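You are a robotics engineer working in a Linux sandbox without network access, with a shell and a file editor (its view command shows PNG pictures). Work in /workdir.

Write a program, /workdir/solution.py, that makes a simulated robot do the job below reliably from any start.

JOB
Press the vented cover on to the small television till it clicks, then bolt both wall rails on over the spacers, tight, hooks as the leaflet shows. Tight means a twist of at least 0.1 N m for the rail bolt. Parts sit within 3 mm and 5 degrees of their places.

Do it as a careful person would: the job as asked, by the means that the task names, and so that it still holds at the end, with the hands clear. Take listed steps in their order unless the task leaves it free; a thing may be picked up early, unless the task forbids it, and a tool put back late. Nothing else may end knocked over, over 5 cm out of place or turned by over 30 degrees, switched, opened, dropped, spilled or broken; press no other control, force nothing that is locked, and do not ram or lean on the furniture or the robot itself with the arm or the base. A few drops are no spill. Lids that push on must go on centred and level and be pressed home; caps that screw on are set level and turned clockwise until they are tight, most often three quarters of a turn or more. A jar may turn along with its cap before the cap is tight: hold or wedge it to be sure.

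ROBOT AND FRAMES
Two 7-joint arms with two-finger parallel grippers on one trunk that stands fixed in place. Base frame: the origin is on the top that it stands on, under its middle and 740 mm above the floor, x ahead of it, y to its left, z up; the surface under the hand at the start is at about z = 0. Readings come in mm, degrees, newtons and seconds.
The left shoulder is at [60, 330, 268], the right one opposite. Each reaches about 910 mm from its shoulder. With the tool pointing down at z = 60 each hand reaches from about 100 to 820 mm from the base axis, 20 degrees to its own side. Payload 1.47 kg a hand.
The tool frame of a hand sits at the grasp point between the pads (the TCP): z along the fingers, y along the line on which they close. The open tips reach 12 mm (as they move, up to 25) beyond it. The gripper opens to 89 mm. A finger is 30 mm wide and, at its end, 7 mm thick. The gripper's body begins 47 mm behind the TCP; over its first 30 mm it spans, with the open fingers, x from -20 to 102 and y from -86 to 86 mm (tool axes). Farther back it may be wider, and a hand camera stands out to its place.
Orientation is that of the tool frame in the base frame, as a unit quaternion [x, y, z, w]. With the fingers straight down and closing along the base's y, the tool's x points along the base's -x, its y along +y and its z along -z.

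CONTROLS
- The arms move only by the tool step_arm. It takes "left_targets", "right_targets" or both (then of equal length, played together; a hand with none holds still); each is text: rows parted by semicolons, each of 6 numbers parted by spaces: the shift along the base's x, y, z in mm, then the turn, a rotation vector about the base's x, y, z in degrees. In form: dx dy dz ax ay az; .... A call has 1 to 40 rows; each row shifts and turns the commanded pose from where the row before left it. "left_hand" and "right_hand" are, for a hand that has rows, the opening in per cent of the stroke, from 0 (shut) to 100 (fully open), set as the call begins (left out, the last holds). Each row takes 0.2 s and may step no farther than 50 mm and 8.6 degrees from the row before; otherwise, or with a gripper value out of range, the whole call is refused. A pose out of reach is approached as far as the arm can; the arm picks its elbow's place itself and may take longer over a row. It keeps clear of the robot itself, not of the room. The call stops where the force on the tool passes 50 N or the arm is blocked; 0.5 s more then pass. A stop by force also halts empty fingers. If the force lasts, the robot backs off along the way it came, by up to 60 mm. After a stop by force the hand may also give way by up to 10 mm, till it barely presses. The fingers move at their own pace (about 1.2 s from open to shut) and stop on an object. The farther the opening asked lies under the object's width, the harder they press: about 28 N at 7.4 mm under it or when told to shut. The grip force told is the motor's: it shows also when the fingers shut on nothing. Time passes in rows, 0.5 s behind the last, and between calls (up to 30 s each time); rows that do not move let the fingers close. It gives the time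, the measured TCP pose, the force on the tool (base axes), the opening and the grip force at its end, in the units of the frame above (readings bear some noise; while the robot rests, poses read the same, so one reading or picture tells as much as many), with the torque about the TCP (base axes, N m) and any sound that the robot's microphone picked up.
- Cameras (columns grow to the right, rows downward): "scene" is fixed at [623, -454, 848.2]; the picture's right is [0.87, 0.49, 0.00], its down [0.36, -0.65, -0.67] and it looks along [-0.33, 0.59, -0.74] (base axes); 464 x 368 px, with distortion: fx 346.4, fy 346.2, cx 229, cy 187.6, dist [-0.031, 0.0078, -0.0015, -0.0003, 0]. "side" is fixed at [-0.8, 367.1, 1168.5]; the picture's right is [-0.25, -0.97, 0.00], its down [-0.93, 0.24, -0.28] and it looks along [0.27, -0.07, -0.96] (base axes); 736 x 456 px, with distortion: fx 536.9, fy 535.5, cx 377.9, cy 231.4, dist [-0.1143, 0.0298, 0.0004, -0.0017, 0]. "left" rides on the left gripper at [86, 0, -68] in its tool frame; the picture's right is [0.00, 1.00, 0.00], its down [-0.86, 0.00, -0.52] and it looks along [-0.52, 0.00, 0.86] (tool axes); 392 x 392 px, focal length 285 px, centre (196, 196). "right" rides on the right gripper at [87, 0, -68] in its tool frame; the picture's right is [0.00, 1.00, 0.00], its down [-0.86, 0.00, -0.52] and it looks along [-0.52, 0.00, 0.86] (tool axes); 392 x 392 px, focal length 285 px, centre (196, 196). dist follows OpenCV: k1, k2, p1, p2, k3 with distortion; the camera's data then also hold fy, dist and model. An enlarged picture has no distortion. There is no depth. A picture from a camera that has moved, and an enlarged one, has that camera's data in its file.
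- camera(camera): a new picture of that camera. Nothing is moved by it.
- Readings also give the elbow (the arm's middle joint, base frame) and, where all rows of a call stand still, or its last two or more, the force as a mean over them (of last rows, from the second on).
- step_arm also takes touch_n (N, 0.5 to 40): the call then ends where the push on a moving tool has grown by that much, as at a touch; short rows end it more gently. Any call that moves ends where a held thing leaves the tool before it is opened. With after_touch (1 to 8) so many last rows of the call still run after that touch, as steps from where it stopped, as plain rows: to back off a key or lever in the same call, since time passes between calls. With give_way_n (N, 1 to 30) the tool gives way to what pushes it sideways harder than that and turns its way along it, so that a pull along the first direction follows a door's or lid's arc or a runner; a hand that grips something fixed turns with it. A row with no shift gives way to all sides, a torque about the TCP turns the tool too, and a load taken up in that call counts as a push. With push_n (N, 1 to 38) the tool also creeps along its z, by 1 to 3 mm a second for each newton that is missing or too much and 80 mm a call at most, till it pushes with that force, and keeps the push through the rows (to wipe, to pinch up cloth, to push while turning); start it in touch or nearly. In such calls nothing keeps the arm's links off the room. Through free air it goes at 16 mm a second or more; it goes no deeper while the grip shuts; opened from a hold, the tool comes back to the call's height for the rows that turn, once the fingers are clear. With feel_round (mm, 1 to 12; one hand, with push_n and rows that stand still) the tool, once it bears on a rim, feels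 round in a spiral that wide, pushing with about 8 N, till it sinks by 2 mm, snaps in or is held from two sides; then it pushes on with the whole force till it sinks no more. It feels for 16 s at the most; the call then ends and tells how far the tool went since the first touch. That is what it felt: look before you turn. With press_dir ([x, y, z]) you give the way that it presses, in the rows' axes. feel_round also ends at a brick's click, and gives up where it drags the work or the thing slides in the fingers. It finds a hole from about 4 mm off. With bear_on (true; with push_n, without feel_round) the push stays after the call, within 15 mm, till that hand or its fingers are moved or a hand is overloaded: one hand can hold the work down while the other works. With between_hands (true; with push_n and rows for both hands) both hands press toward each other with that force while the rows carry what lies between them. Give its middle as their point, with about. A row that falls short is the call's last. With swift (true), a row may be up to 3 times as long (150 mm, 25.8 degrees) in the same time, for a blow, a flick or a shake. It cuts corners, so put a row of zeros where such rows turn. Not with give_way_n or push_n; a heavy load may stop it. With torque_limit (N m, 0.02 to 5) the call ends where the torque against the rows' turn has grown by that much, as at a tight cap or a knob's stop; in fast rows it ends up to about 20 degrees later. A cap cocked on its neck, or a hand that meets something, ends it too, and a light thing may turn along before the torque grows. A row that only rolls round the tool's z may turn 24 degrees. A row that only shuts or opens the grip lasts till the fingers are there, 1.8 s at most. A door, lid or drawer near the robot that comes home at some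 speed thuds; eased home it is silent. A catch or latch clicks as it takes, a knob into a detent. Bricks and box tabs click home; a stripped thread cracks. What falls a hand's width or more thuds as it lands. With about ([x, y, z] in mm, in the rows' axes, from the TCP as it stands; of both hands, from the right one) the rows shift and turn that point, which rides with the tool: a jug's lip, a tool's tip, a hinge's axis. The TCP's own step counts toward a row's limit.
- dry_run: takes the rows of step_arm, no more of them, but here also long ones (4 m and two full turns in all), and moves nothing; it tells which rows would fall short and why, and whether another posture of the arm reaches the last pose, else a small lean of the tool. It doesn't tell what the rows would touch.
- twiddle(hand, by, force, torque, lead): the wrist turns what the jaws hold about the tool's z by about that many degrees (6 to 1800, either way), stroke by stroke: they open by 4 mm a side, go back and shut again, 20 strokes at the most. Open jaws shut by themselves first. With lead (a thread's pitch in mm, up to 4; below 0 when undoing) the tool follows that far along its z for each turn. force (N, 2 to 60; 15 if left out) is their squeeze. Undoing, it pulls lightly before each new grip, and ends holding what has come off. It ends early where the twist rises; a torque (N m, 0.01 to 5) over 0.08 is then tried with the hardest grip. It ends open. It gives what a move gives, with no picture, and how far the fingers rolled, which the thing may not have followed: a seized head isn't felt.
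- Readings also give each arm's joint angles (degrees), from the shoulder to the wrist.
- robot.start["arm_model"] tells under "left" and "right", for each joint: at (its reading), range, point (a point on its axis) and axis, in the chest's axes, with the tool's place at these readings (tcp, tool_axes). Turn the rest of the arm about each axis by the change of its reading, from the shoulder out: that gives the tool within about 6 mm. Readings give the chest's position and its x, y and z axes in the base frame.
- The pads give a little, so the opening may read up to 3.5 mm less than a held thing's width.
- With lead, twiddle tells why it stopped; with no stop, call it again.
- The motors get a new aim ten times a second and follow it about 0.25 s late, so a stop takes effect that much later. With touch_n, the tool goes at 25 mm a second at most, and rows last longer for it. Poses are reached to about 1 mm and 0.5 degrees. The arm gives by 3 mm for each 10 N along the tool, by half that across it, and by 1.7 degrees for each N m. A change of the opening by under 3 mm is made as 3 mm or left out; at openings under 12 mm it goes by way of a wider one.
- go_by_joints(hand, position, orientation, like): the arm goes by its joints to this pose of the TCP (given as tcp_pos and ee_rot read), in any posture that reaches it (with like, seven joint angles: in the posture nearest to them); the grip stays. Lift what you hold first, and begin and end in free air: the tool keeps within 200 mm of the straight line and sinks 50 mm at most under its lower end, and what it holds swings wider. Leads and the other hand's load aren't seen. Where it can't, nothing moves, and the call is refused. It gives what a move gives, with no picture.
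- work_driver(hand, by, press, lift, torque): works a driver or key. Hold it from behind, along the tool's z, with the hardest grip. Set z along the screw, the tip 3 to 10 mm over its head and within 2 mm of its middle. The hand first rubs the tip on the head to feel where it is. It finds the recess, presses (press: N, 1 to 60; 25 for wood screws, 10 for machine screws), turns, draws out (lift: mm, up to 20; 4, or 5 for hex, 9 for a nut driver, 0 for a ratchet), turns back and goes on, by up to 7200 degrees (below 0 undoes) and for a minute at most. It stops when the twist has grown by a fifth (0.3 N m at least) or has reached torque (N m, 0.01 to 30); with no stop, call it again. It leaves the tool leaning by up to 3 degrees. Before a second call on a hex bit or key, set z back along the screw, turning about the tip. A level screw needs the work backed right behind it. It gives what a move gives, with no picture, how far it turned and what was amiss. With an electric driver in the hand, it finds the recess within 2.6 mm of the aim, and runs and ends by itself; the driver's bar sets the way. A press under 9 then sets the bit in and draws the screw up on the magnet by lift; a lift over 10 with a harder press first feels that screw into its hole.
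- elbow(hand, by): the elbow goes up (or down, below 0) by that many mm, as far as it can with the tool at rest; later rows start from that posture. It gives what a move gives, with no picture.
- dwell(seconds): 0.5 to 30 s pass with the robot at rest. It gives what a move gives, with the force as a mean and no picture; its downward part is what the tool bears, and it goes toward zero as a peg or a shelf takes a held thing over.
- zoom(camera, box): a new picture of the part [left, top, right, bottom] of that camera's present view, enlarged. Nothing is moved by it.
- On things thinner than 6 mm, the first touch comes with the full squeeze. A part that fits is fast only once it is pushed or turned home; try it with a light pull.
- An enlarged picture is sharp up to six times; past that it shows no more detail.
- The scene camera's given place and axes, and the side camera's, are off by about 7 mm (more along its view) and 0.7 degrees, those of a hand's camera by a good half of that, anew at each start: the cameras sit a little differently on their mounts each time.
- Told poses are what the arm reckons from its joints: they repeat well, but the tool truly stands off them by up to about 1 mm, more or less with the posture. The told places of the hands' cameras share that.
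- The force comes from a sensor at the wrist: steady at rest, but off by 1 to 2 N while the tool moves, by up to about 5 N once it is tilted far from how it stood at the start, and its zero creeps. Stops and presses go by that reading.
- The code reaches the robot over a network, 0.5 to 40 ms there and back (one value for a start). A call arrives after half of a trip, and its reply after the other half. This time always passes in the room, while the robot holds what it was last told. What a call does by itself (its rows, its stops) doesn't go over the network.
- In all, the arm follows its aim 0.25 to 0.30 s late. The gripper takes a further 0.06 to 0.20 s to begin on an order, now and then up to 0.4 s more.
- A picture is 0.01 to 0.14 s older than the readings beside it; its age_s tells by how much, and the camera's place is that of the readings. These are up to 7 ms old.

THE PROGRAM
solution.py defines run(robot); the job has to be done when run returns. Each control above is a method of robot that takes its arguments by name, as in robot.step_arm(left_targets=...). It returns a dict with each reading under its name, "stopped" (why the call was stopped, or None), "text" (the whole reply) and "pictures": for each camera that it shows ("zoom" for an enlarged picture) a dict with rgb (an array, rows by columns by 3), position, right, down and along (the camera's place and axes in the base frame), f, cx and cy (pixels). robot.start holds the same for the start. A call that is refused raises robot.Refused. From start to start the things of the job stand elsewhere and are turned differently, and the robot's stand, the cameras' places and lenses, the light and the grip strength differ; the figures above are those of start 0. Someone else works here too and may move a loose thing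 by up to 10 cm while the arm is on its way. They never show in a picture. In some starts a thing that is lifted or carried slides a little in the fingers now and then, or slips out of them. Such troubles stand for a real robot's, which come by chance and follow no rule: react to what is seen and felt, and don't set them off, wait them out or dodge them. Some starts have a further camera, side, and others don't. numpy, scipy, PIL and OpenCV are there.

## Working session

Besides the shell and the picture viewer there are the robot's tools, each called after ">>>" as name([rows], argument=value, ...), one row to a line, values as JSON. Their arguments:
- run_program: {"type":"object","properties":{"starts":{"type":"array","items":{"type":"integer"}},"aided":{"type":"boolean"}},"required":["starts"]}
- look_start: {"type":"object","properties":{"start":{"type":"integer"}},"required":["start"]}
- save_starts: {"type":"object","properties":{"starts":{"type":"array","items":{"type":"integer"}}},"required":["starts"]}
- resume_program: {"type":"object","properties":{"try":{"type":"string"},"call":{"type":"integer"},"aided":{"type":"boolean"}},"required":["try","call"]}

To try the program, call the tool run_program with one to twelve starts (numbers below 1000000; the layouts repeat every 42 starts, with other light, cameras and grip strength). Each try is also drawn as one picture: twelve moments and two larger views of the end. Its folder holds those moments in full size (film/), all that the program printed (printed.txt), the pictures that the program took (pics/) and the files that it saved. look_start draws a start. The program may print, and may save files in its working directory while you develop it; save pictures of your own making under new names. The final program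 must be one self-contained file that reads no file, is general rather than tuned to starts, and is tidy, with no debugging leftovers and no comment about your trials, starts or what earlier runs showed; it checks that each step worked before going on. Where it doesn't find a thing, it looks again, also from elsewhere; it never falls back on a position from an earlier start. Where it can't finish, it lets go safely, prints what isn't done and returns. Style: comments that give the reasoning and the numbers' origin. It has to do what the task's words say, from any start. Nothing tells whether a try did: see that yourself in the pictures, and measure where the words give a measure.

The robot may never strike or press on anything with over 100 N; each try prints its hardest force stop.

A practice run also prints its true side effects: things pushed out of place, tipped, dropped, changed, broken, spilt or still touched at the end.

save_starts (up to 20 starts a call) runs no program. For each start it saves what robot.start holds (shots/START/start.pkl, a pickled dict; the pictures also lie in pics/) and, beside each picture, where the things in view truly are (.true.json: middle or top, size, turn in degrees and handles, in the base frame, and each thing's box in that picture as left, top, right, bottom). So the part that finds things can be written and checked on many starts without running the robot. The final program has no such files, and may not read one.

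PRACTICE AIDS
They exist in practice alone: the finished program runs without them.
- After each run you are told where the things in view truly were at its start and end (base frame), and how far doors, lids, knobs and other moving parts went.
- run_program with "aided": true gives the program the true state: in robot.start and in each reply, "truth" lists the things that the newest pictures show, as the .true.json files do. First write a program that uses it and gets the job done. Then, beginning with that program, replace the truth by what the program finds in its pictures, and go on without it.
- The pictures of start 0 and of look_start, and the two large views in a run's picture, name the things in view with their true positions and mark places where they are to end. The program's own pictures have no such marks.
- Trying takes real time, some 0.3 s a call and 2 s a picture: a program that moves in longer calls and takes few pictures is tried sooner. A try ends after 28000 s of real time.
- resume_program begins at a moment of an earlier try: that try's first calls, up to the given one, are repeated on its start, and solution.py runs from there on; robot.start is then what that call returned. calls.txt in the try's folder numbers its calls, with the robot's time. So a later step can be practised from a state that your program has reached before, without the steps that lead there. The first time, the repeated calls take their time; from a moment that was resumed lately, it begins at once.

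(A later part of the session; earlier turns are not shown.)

View /workdir/v/a.png

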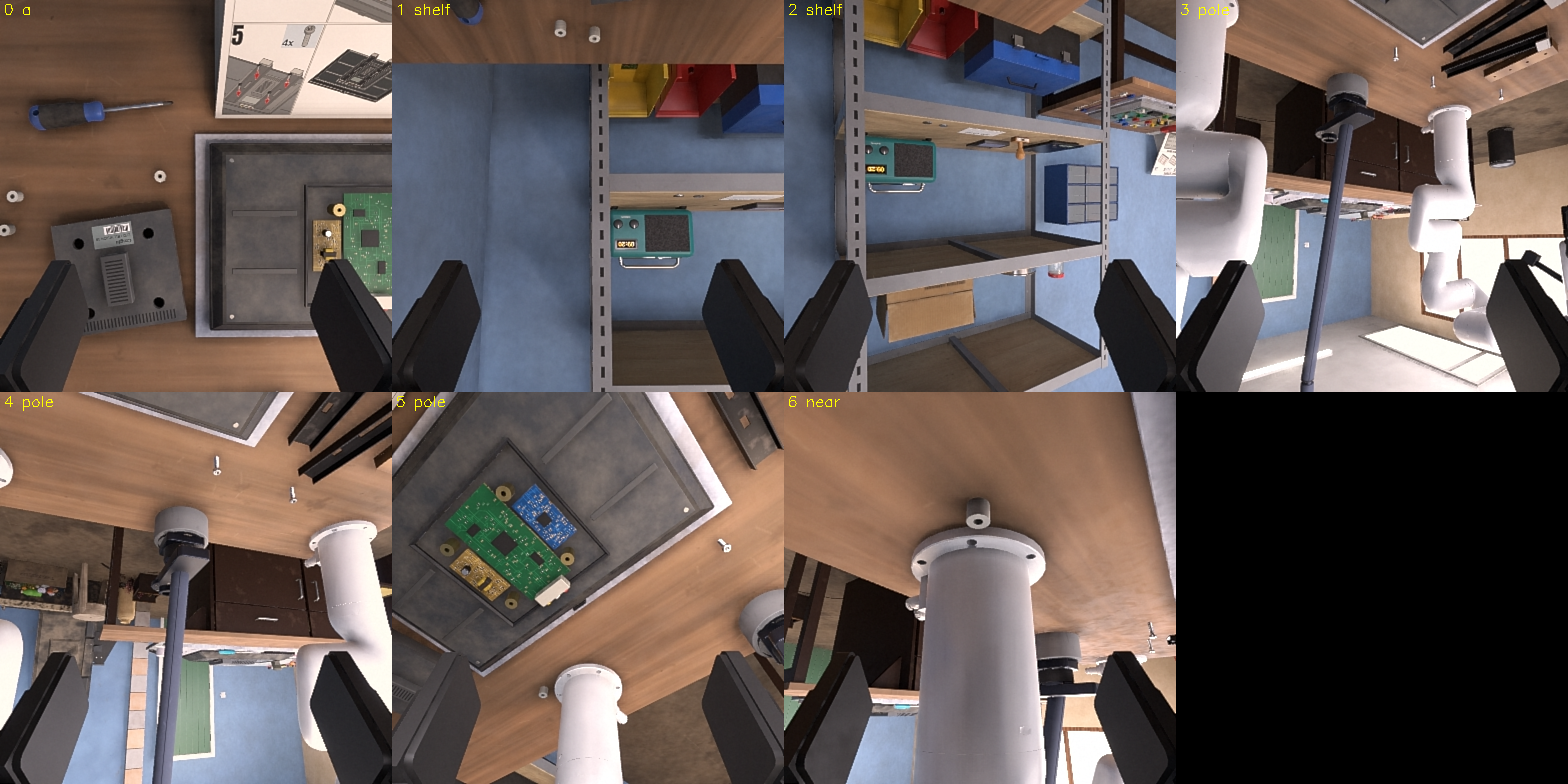

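View /workdir/v/b.png

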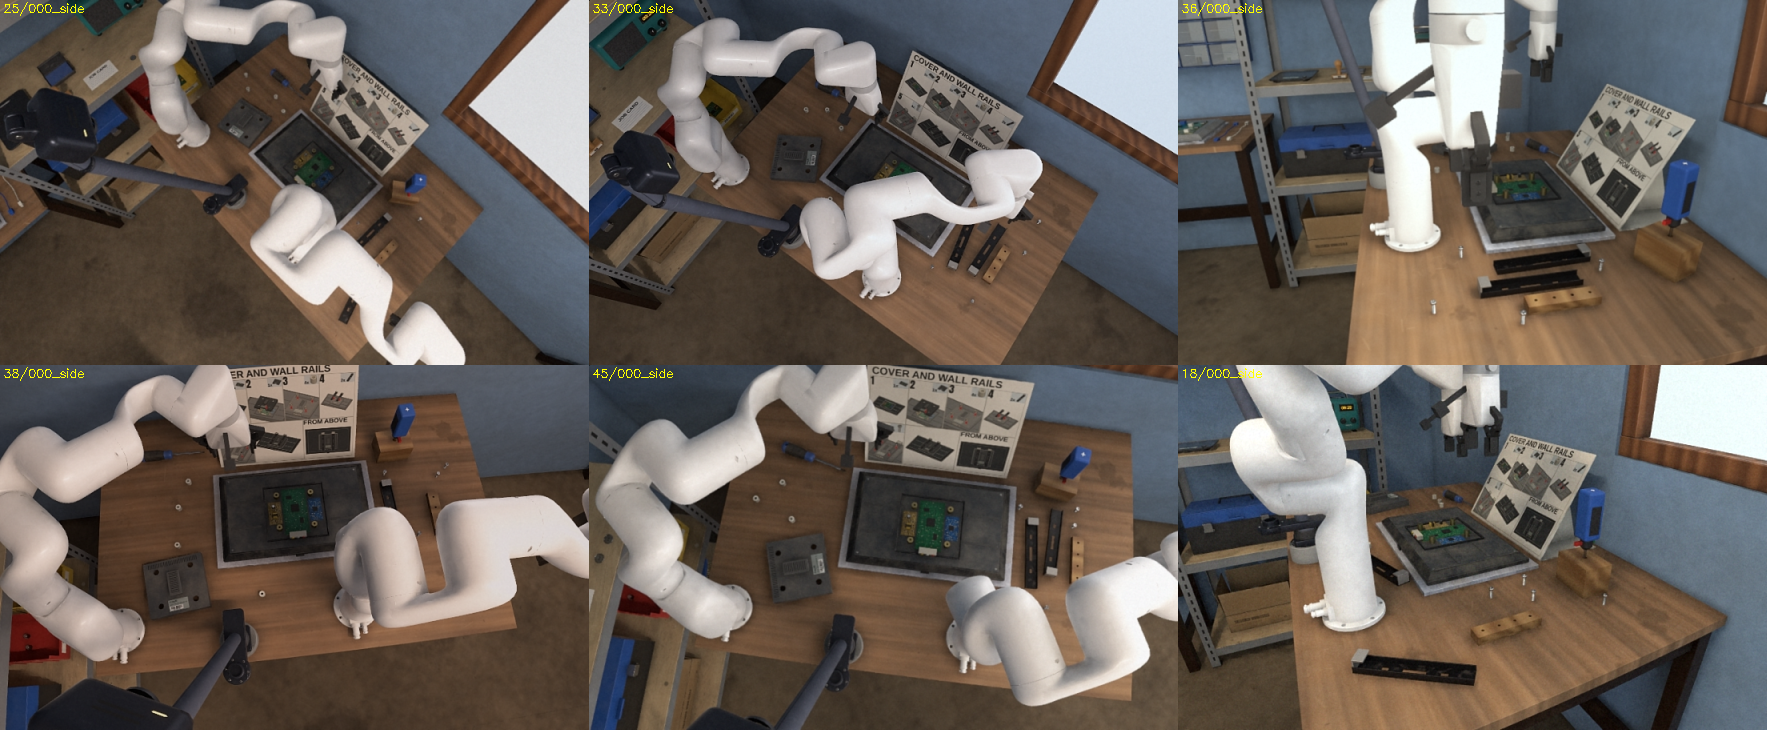

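```bash
cd /workdir; ls; echo ----; cat lib0.py; echo ----; cat vis.py; echo ----; cat kin.py; echo ---; cat showlog.py; cat mont.py
```

```text
kin.py
lib0.py
mont.py
pics
runs
shots
showlog.py
solution.py
start0
v
vis.py
----
import numpy as np, cv2, json, pickle, time
from scipy.spatial.transform import Rotation as Rot
def pose(r,h): return np.array(r[h+'_tcp_pos'],float), Rot.from_quat(r[h+'_ee_rot'])
DOWN=Rot.from_quat([0,1,0,0])
def down(yaw,pitch=0): return Rot.from_euler('z',yaw,degrees=True)*Rot.from_euler('y',pitch,degrees=True)*DOWN
class B:
    def __init__(s,robot):
        s.r=robot; s.last=robot.start; s.log=[]
        s.cmd={h:pose(s.last,h) for h in('left','right')}
    def go(s,h,p,R=None,hand=None,step=45,**kw):
        p0,R0=s.cmd[h]
        if R is None: R=R0
        d=np.array(p,float)-p0; a=np.degrees((R*R0.inv()).as_rotvec())
        n=int(max(1,np.ceil(np.linalg.norm(d)/step),np.ceil(np.linalg.norm(a)/8)))
        rows=';'.join([' '.join('%.3f'%v for v in np.r_[d,a]/n)]*n+['0 0 0 0 0 0']*(2 if 'touch_n' not in kw else 0))
        k={h+'_targets':rows}
        if hand is not None: k[h+'_hand']=hand
        s.last=s.r.step_arm(**k,**kw)
        q,Q=pose(s.last,h)
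        s.cmd[h]=(np.array(p,float),R) if s.last['stopped'] is None and np.linalg.norm(q-p)<3 else (q,Q)
        print('go',h,np.round(p,1),'->',q,s.last['stopped'],s.last[h+'_joint angles'],s.last[h+'_ft_force'],s.last[h+'_opening'])
        return s.last
    def zoom(s,c,box,tag=''):
        r=s.r.zoom(camera=c,box=box); p=r['pictures']['zoom']
        s.log.append(dict(tag=tag,cam=c,pic=p,read={k:v for k,v in s.last.items() if k not in('pictures','text')}))
        return p
    def save(s): pickle.dump(s.log,open('log.pkl','wb'))
CAMP=np.array([86.5,0,-68.]); CAMA=np.array([-0.517,0,0.856])
def view(b,h,target,dist,yaw,pitch,size=None,hand=None,tag=''):
    R=down(yaw,pitch)
    p=np.array(target,float)-R.apply(CAMA)*dist-R.apply(CAMP)
    b.go(h,p,R,hand=hand)
    if size: return zat(b,h,target,size,tag)
def zat(b,h,target,size,tag=''):
    p,R=pose(b.last,h)
    v=R.inv().apply(np.array(target,float)-p)-CAMP
    z=v@CAMA; u=196+284.6*v[1]/z; w=196+284.6*(v@np.array([-0.856,0,-0.517]))/z
    s=min(196,max(33,284.6*size/z/2))
    u=np.clip(u,s,392-s); w=np.clip(w,s,392-s)
    return b.zoom(h,[int(x) for x in (u-s,w-s,u-s+int(2*s),w-s+int(2*s))],tag)
def fine(b,h,p,R=None,tol=0.25,n=8):
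    p=np.array(p,float)
    if R is None: R=b.cmd[h][1]
    b.go(h,p,R)
    errs=[]
    for i in range(n):
        q,Q=pose(b.last,h); e=p-q; errs.append(e.round(1).tolist())
        if np.linalg.norm(e[:2])<tol: break
        c,C=b.cmd[h]
        b.last=b.r.step_arm(**{h+'_targets':'%.3f %.3f %.3f 0 0 0;0 0 0 0 0 0'%tuple(e*0.8)}); b.cmd[h]=(c+e*0.8,C)
    print('  fine',errs)
def rel(b,h,d,n=1,**kw):
    d=np.array(list(d)+[0]*(6-len(d)),float)
    b.last=b.r.step_arm(**{h+'_targets':';'.join([' '.join('%.3f'%v for v in d/n)]*n)},**kw)
    c,C=b.cmd[h]; b.cmd[h]=(c+d[:3],Rot.from_rotvec(np.radians(d[3:]))*C)
    if b.last['stopped'] or 'push_n' in kw: b.cmd[h]=pose(b.last,h)
    r=b.last
    extra=[l for l in r['text'].split('\n') if not l.startswith(('left_','right_','chest','time','left j','right j'))]
    print('rel',d[:3],kw,'t',r['time'],r[h+'_tcp_pos'],r[h+'_ee_rot'],'F',r[h+'_ft_force'],'T',r[h+'_wrist_torque'],'w',r[h+'_opening'],r[h+'_finger_force'],r['stopped'],extra)
    return r
def grip(b,h,mm):
    return rel(b,h,[0,0,0],**{h+'_hand':float(np.clip(mm/0.888,0,100))})
def truth(b,cam,name):
    r=b.r.camera(camera=cam)
    o=[(t['centre'],t.get('yaw'),t.get('tilt')) for t in r['truth'] if t['name']==name]; print('truth',name,o); return o
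----
import numpy as np, cv2
from scipy.spatial.transform import Rotation as Rot
from scipy.optimize import least_squares
def axes(p):
    A=np.array([p['right'],p['down'],p['along']],float).T
    u,_,vt=np.linalg.svd(A); return u@vt
class Cam:
    def __init__(s,p,corr=np.zeros(6)):
        s.rgb=p['rgb']; s.f=p['f']; s.c=np.array([p['cx'],p['cy']])-0.5
        s.R0=axes(p); s.p0=np.array(p['position'],float); s.set(corr)
    def set(s,corr):
        s.R=s.R0@Rot.from_rotvec(np.radians(corr[3:6])).as_matrix(); s.p=s.p0+s.R0@corr[:3]
    def proj(s,P):
        v=(np.asarray(P,float)-s.p)@s.R
        return v[...,:2]/v[...,2:]*s.f+s.c
    def ray(s,uv):
        uv=np.asarray(uv,float)
        return np.concatenate([(uv-s.c)/s.f,np.ones(uv.shape[:-1]+(1,))],-1)@s.R.T
    def hit(s,uv,z):
        d=s.ray(uv); return s.p+d*((z-s.p[2])/d[...,2])[...,None]
    def ortho(s,c,half,z,res):
        n=int(2*half/res); g=(np.arange(n)-(n-1)/2)*res
        X,Y=np.meshgrid(c[0]+g,c[1]+g,indexing='ij')
        uv=s.proj(np.stack([X,Y,np.full_like(X,z)],-1)).astype(np.float32)
        return cv2.remap(s.rgb,uv[...,0],uv[...,1],cv2.INTER_LINEAR),g
def circle(c,r,n=48):
    a=np.arange(n)*2*np.pi/n
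    return np.asarray(c,float)+r*np.stack([np.cos(a),np.sin(a),0*a],-1)
def edge_circle(cam,c,r,reach,sign=0,n=48):
    """edge points near a level circle"""
    a=np.arange(n)*2*np.pi/n; d=np.stack([np.cos(a),np.sin(a),0*a],-1)
    t=np.linspace(-reach,reach,61)
    P=np.asarray(c,float)+d[:,None]*(r+t)[None,:,None]
    uv=cam.proj(P).astype(np.float32)
    im=np.sqrt(cv2.GaussianBlur(cam.rgb.astype(np.float32),(0,0),0.7))
    pr=cv2.remap(im,uv[...,0],uv[...,1],cv2.INTER_LINEAR)
    g=np.gradient(pr,axis=1); 
    g=np.linalg.norm(g,axis=-1) if sign==0 else sign*g.sum(-1)
    g=cv2.GaussianBlur(g,(9,1),1.5)
    k=g.argmax(1); ok=(k>0)&(k<60)&(uv.min((1,2))>1)&(uv.max((1,2))<390)
    i=np.arange(n)[ok];k=k[ok]
    o=0.5*(g[i,k-1]-g[i,k+1])/(g[i,k-1]-2*g[i,k]+g[i,k+1]-1e-9)
    return cam.proj(np.asarray(c,float)+d[ok]*(r+t[k]+o*(t[1]-t[0]))[:,None])
def fit_circle(cam,c,r,reach,sign=0):
    c=np.array(c,float)
    for it in range(3):
        uv=edge_circle(cam,c,r,reach/(1+it),sign)
        if len(uv)<20: return None
        Q=cam.hit(uv,c[2])[:,:2]
        f=least_squares(lambda x:np.linalg.norm(Q-x[:2],axis=1)-x[2],[c[0],c[1],r],loss='cauchy',f_scale=0.1)
        c[:2]=f.x[:2]; r=f.x[2]
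    return c,r,np.median(abs(f.fun))
----
import numpy as np
from scipy.spatial.transform import Rotation as Rot
class Kin:
    def __init__(s,m,chest=(0,0,268.)):
        s.at=np.array(m['at']); s.lim=np.array(m['range']); s.pt=np.array(m['point'])+chest
        s.ax=np.array(m['axis']); s.ax/=np.linalg.norm(s.ax,axis=1)[:,None]
        s.tcp=np.array(m['tcp'])+chest; s.R=Rot.from_matrix(np.array(m['tool_axes']).T).as_matrix()
    def fk(s,q):
        R=np.eye(3);t=np.zeros(3);P=[];A=[]
        Rs=Rot.from_rotvec(s.ax*np.radians(q-s.at)[:,None]).as_matrix()
        for i in range(7):
            P.append(R@s.pt[i]+t);A.append(R@s.ax[i])
            t=t+R@(s.pt[i]-Rs[i]@s.pt[i]);R=R@Rs[i]
        return R@s.tcp+t,R@s.R,np.array(P),np.array(A)
    def ik(s,p,Rt,q,n=60):
        q=np.array(q,float)
        for it in range(n):
            t,R,P,A=s.fk(q)
            e=np.r_[p-t,200*Rot.from_matrix(Rt@R.T).as_rotvec()]
            if np.linalg.norm(e)<0.05: break
            J=np.vstack([np.cross(A,t-P).T,200*A.T])
            dq=np.degrees(J.T@np.linalg.solve(J@J.T+100*np.eye(6),e))
            q=np.clip(q+dq*min(1,15/abs(dq).max()),s.lim[:,0]+3,s.lim[:,1]-3)
        return q,np.linalg.norm(e)
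---
import pickle,sys,cv2,numpy as np
from mont import mont
L=pickle.load(open(sys.argv[1]+'/log.pkl','rb'))
ims=[]
for i,e in enumerate(L):
    if len(sys.argv)>4 and not any(e['tag'].startswith(t) for t in sys.argv[4:]): continue
    im=e['pic']['rgb'][...,::-1].copy(); cv2.putText(im,f"{i} {e['tag']}",(3,14),0,0.5,(0,255,255),1); ims.append(im)
mont(ims,'v/a.png',int(sys.argv[2]),float(sys.argv[3]))
import sys, cv2, numpy as np
def mont(files, out, cols=2, scale=1.0, label=True):
    ims=[cv2.imread(f) if isinstance(f,str) else f for f in files]
    ims=[cv2.resize(i,None,fx=scale,fy=scale,interpolation=cv2.INTER_CUBIC if scale>1 else cv2.INTER_AREA) for i in ims]
    h=max(i.shape[0] for i in ims); w=max(i.shape[1] for i in ims)
    rows=(len(ims)+cols-1)//cols
    M=np.zeros((rows*h,cols*w,3),np.uint8)
    for k,i in enumerate(ims):
        r,c=divmod(k,cols); M[r*h:r*h+i.shape[0],c*w:c*w+i.shape[1]]=i
        if label and isinstance(files[k],str):
            cv2.putText(M,'/'.join(files[k].split('/')[-3:]).replace('pics/','').replace('.png',''),(c*w+3,r*h+12),0,0.4,(0,255,255),1)
    cv2.imwrite(out,M)
if __name__=='__main__':
    mont(sys.argv[4:],sys.argv[1],int(sys.argv[2]),float(sys.argv[3]))
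```

```bash
cd /workdir; cat solution.py; ls runs; ls shots | head -60; cat /tmp/tab.py
```

```text
import numpy as np, cv2, json, pickle, time
from scipy.spatial.transform import Rotation as Rot
def pose(r,h): return np.array(r[h+'_tcp_pos'],float), Rot.from_quat(r[h+'_ee_rot'])
DOWN=Rot.from_quat([0,1,0,0])
def down(yaw,pitch=0): return Rot.from_euler('z',yaw,degrees=True)*Rot.from_euler('y',pitch,degrees=True)*DOWN
class B:
    def __init__(s,robot):
        s.r=robot; s.last=robot.start; s.log=[]
        s.cmd={h:pose(s.last,h) for h in('left','right')}
    def go(s,h,p,R=None,hand=None,step=45,**kw):
        p0,R0=s.cmd[h]
        if R is None: R=R0
        d=np.array(p,float)-p0; a=np.degrees((R*R0.inv()).as_rotvec())
        n=int(max(1,np.ceil(np.linalg.norm(d)/step),np.ceil(np.linalg.norm(a)/8)))
        rows=';'.join([' '.join('%.3f'%v for v in np.r_[d,a]/n)]*n+['0 0 0 0 0 0']*(2 if 'touch_n' not in kw else 0))
        k={h+'_targets':rows}
        if hand is not None: k[h+'_hand']=hand
        s.last=s.r.step_arm(**k,**kw)
        q,Q=pose(s.last,h)
        s.cmd[h]=(np.array(p,float),R) if s.last['stopped'] is None and np.linalg.norm(q-p)<3 else (q,Q)
        print('go',h,np.round(p,1),'->',q,s.last['stopped'],s.last[h+'_joint angles'],s.last[h+'_ft_force'],s.last[h+'_opening'])
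        return s.last
    def zoom(s,c,box,tag=''):
        r=s.r.zoom(camera=c,box=box); p=r['pictures']['zoom']
        s.log.append(dict(tag=tag,cam=c,pic=p,read={k:v for k,v in s.last.items() if k not in('pictures','text')}))
        return p
    def save(s): pickle.dump(s.log,open('log.pkl','wb'))
CAMP=np.array([86.5,0,-68.]); CAMA=np.array([-0.517,0,0.856])
def view(b,h,target,dist,yaw,pitch,size=None,hand=None,tag=''):
    R=down(yaw,pitch)
    p=np.array(target,float)-R.apply(CAMA)*dist-R.apply(CAMP)
    b.go(h,p,R,hand=hand)
    if size: return zat(b,h,target,size,tag)
def zat(b,h,target,size,tag=''):
    p,R=pose(b.last,h)
    v=R.inv().apply(np.array(target,float)-p)-CAMP
    z=v@CAMA; u=196+284.6*v[1]/z; w=196+284.6*(v@np.array([-0.856,0,-0.517]))/z
    s=min(196,max(33,284.6*size/z/2))
    u=np.clip(u,s,392-s); w=np.clip(w,s,392-s)
    return b.zoom(h,[int(x) for x in (u-s,w-s,u-s+int(2*s),w-s+int(2*s))],tag)
def fine(b,h,p,R=None,tol=0.25,n=8):
    p=np.array(p,float)
    if R is None: R=b.cmd[h][1]
    b.go(h,p,R)
    errs=[]
    for i in range(n):
        q,Q=pose(b.last,h); e=p-q; errs.append(e.round(1).tolist())
        if np.linalg.norm(e[:2])<tol: break
        c,C=b.cmd[h]
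        b.last=b.r.step_arm(**{h+'_targets':'%.3f %.3f %.3f 0 0 0;0 0 0 0 0 0'%tuple(e*0.8)}); b.cmd[h]=(c+e*0.8,C)
    print('  fine',errs)
def rel(b,h,d,n=1,**kw):
    d=np.array(list(d)+[0]*(6-len(d)),float)
    b.last=b.r.step_arm(**{h+'_targets':';'.join([' '.join('%.3f'%v for v in d/n)]*n)},**kw)
    c,C=b.cmd[h]; b.cmd[h]=(c+d[:3],Rot.from_rotvec(np.radians(d[3:]))*C)
    if b.last['stopped'] or 'push_n' in kw: b.cmd[h]=pose(b.last,h)
    r=b.last
    extra=[l for l in r['text'].split('\n') if not l.startswith(('left_','right_','chest','time','left j','right j'))]
    print('rel',d[:3],kw,'t',r['time'],r[h+'_tcp_pos'],r[h+'_ee_rot'],'F',r[h+'_ft_force'],'T',r[h+'_wrist_torque'],'w',r[h+'_opening'],r[h+'_finger_force'],r['stopped'],extra)
    return r
def grip(b,h,mm):
    return rel(b,h,[0,0,0],**{h+'_hand':float(np.clip(mm/0.888,0,100))})
def truth(b,cam,name):
    r=b.r.camera(camera=cam)
    o=[(t['centre'],t.get('yaw'),t.get('tilt')) for t in r['truth'] if t['name']==name]; print('truth',name,o); return o
import numpy as np
from scipy.spatial.transform import Rotation as Rot
class Kin:
    def __init__(s,m,chest=(0,0,268.)):
        s.at=np.array(m['at']); s.lim=np.array(m['range']); s.pt=np.array(m['point'])+chest
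        s.ax=np.array(m['axis']); s.ax/=np.linalg.norm(s.ax,axis=1)[:,None]
        s.tcp=np.array(m['tcp'])+chest; s.R=Rot.from_matrix(np.array(m['tool_axes']).T).as_matrix()
    def fk(s,q):
        R=np.eye(3);t=np.zeros(3);P=[];A=[]
        Rs=Rot.from_rotvec(s.ax*np.radians(q-s.at)[:,None]).as_matrix()
        for i in range(7):
            P.append(R@s.pt[i]+t);A.append(R@s.ax[i])
            t=t+R@(s.pt[i]-Rs[i]@s.pt[i]);R=R@Rs[i]
        return R@s.tcp+t,R@s.R,np.array(P),np.array(A)
    def ik(s,p,Rt,q,n=60):
        q=np.array(q,float)
        for it in range(n):
            t,R,P,A=s.fk(q)
            e=np.r_[p-t,200*Rot.from_matrix(Rt@R.T).as_rotvec()]
            if np.linalg.norm(e)<0.05: break
            J=np.vstack([np.cross(A,t-P).T,200*A.T])
            dq=np.degrees(J.T@np.linalg.solve(J@J.T+100*np.eye(6),e))
            q=np.clip(q+dq*min(1,15/abs(dq).max()),s.lim[:,0]+3,s.lim[:,1]-3)
        return q,np.linalg.norm(e)
def run(robot):
    b=B(robot); h='left'
    K=Kin(robot.start['arm_model'][h])
    def gj(p,R,seed):
        q,e=K.ik(np.array(p,float),R.as_matrix(),seed)
        t0=b.last['time']
        try:
            r=robot.go_by_joints(hand=h,position=list(map(float,p)),orientation=R.as_quat().tolist(),like=q.tolist()); b.last=r; b.cmd[h]=(np.array(p,float),R)
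            print('gj',p,q.round(0),round(e,1),'->',r[h+'_tcp_pos'],r[h+'_joint angles'],round(r['time']-t0,1),r['stopped'],[l for l in r['text'].split('\n') if not l.startswith(('left_','right_','chest','time'))])
            return True
        except robot.Refused as x: print('gj',p,q.round(0),round(e,1),'refused',x)
    b.go('right',[380,-250,330],down(0))
    gj([380,450,330],down(-180,31),[-20,-20,0,100,0,100,0]); b.zoom(h,[0,0,392,392],'a')
    gj([380,450,330],down(-180,31),[-60,-20,50,100,0,100,0])
    gj([380,450,330],down(90,-50),[-20,-20,0,100,60,60,-90]); b.zoom(h,[0,0,392,392],'shelf')
    gj([380,350,430],down(120,-60),b.last[h+'_joint angles']); b.zoom(h,[0,0,392,392],'shelf')
    gj([450,300,400],down(-140,-50),[-20,-20,0,120,0,0,0]); b.zoom(h,[0,0,392,392],'pole')
    gj([350,100,300],down(-160,-40),b.last[h+'_joint angles']); b.zoom(h,[0,0,392,392],'pole')
    gj([330,100,300],down(-220,0),b.last[h+'_joint angles']); b.zoom(h,[0,0,392,392],'pole')
    # near the own base
    az=54.6
    for pitch,rel in((-25,-180),(-35,-180),(-45,-180),(30,-20),(40,-20)):
      for z in(130,60):
        for seed in([-55,-30,0,170,0,0,0],[-55,0,0,170,150,0,0],[-100,-20,45,170,60,0,0]):
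            q,e=K.ik(np.array([109.,399,z]),down(az+rel,pitch).as_matrix(),seed); print(pitch,rel,z,q.round(0),round(e,1))
    gj([250,560,200],down(az-180,-10),[-55,-20,0,140,0,30,0])
    gj([140,440,130],down(az-180,-35),[-55,-30,0,170,0,0,0]); b.zoom(h,[0,0,392,392],'near')
    print(robot.dry_run(left_targets='-20 -30 -60 0 0 0;0 0 -30 0 0 0')['text'])
    b.save()
004_start0
005_start0
006_start0
007_start0
008_start0
009_start0
010_start0
011_start0
012_start0
0
1
10
11
12
13
14
15
16
17
18
19
2
20
21
22
23
24
25
26
27
28
29
3
30
31
32
33
34
35
36
37
38
39
4
40
41
42
43
44
45
5
6
7
8
84
85
9
import json,pickle,glob,os,sys
import numpy as np
def things(s):
    out=[]
    for f in glob.glob(f'shots/{s}/pics/*.true.json'):
        for t in json.load(open(f))['things']:
            if 'centre' not in t: 
                out.append(t); continue
            if not any(o.get('centre')==t['centre'] for o in out): out.append(t)
    return out
for s in list(range(46))+[84,85]:
    st=pickle.load(open(f'shots/{s}/start.pkl','rb'))
    th=things(s)
    print(s, 'side' in st['pictures'], st['left_tcp_pos'], st['right_tcp_pos'])
    d={}
    for t in th: d.setdefault(t['name'],[]).append(t)
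    line=''
    for n,l in sorted(d.items()):
        try:
            line+=' '+n.split()[0][:4]+n.split()[-1][:4]+':'+''.join(f"({t['centre'][0]:.0f},{t['centre'][1]:.0f}"+(f";{t['yaw']:.0f}" if n not in('rail bolt','rail spacer') else '')+(f"T{t['tilt']}" if t['tilt'] else '')+")" for t in l)
        except Exception as e: line+=str(l)
    print('   ',line)
```

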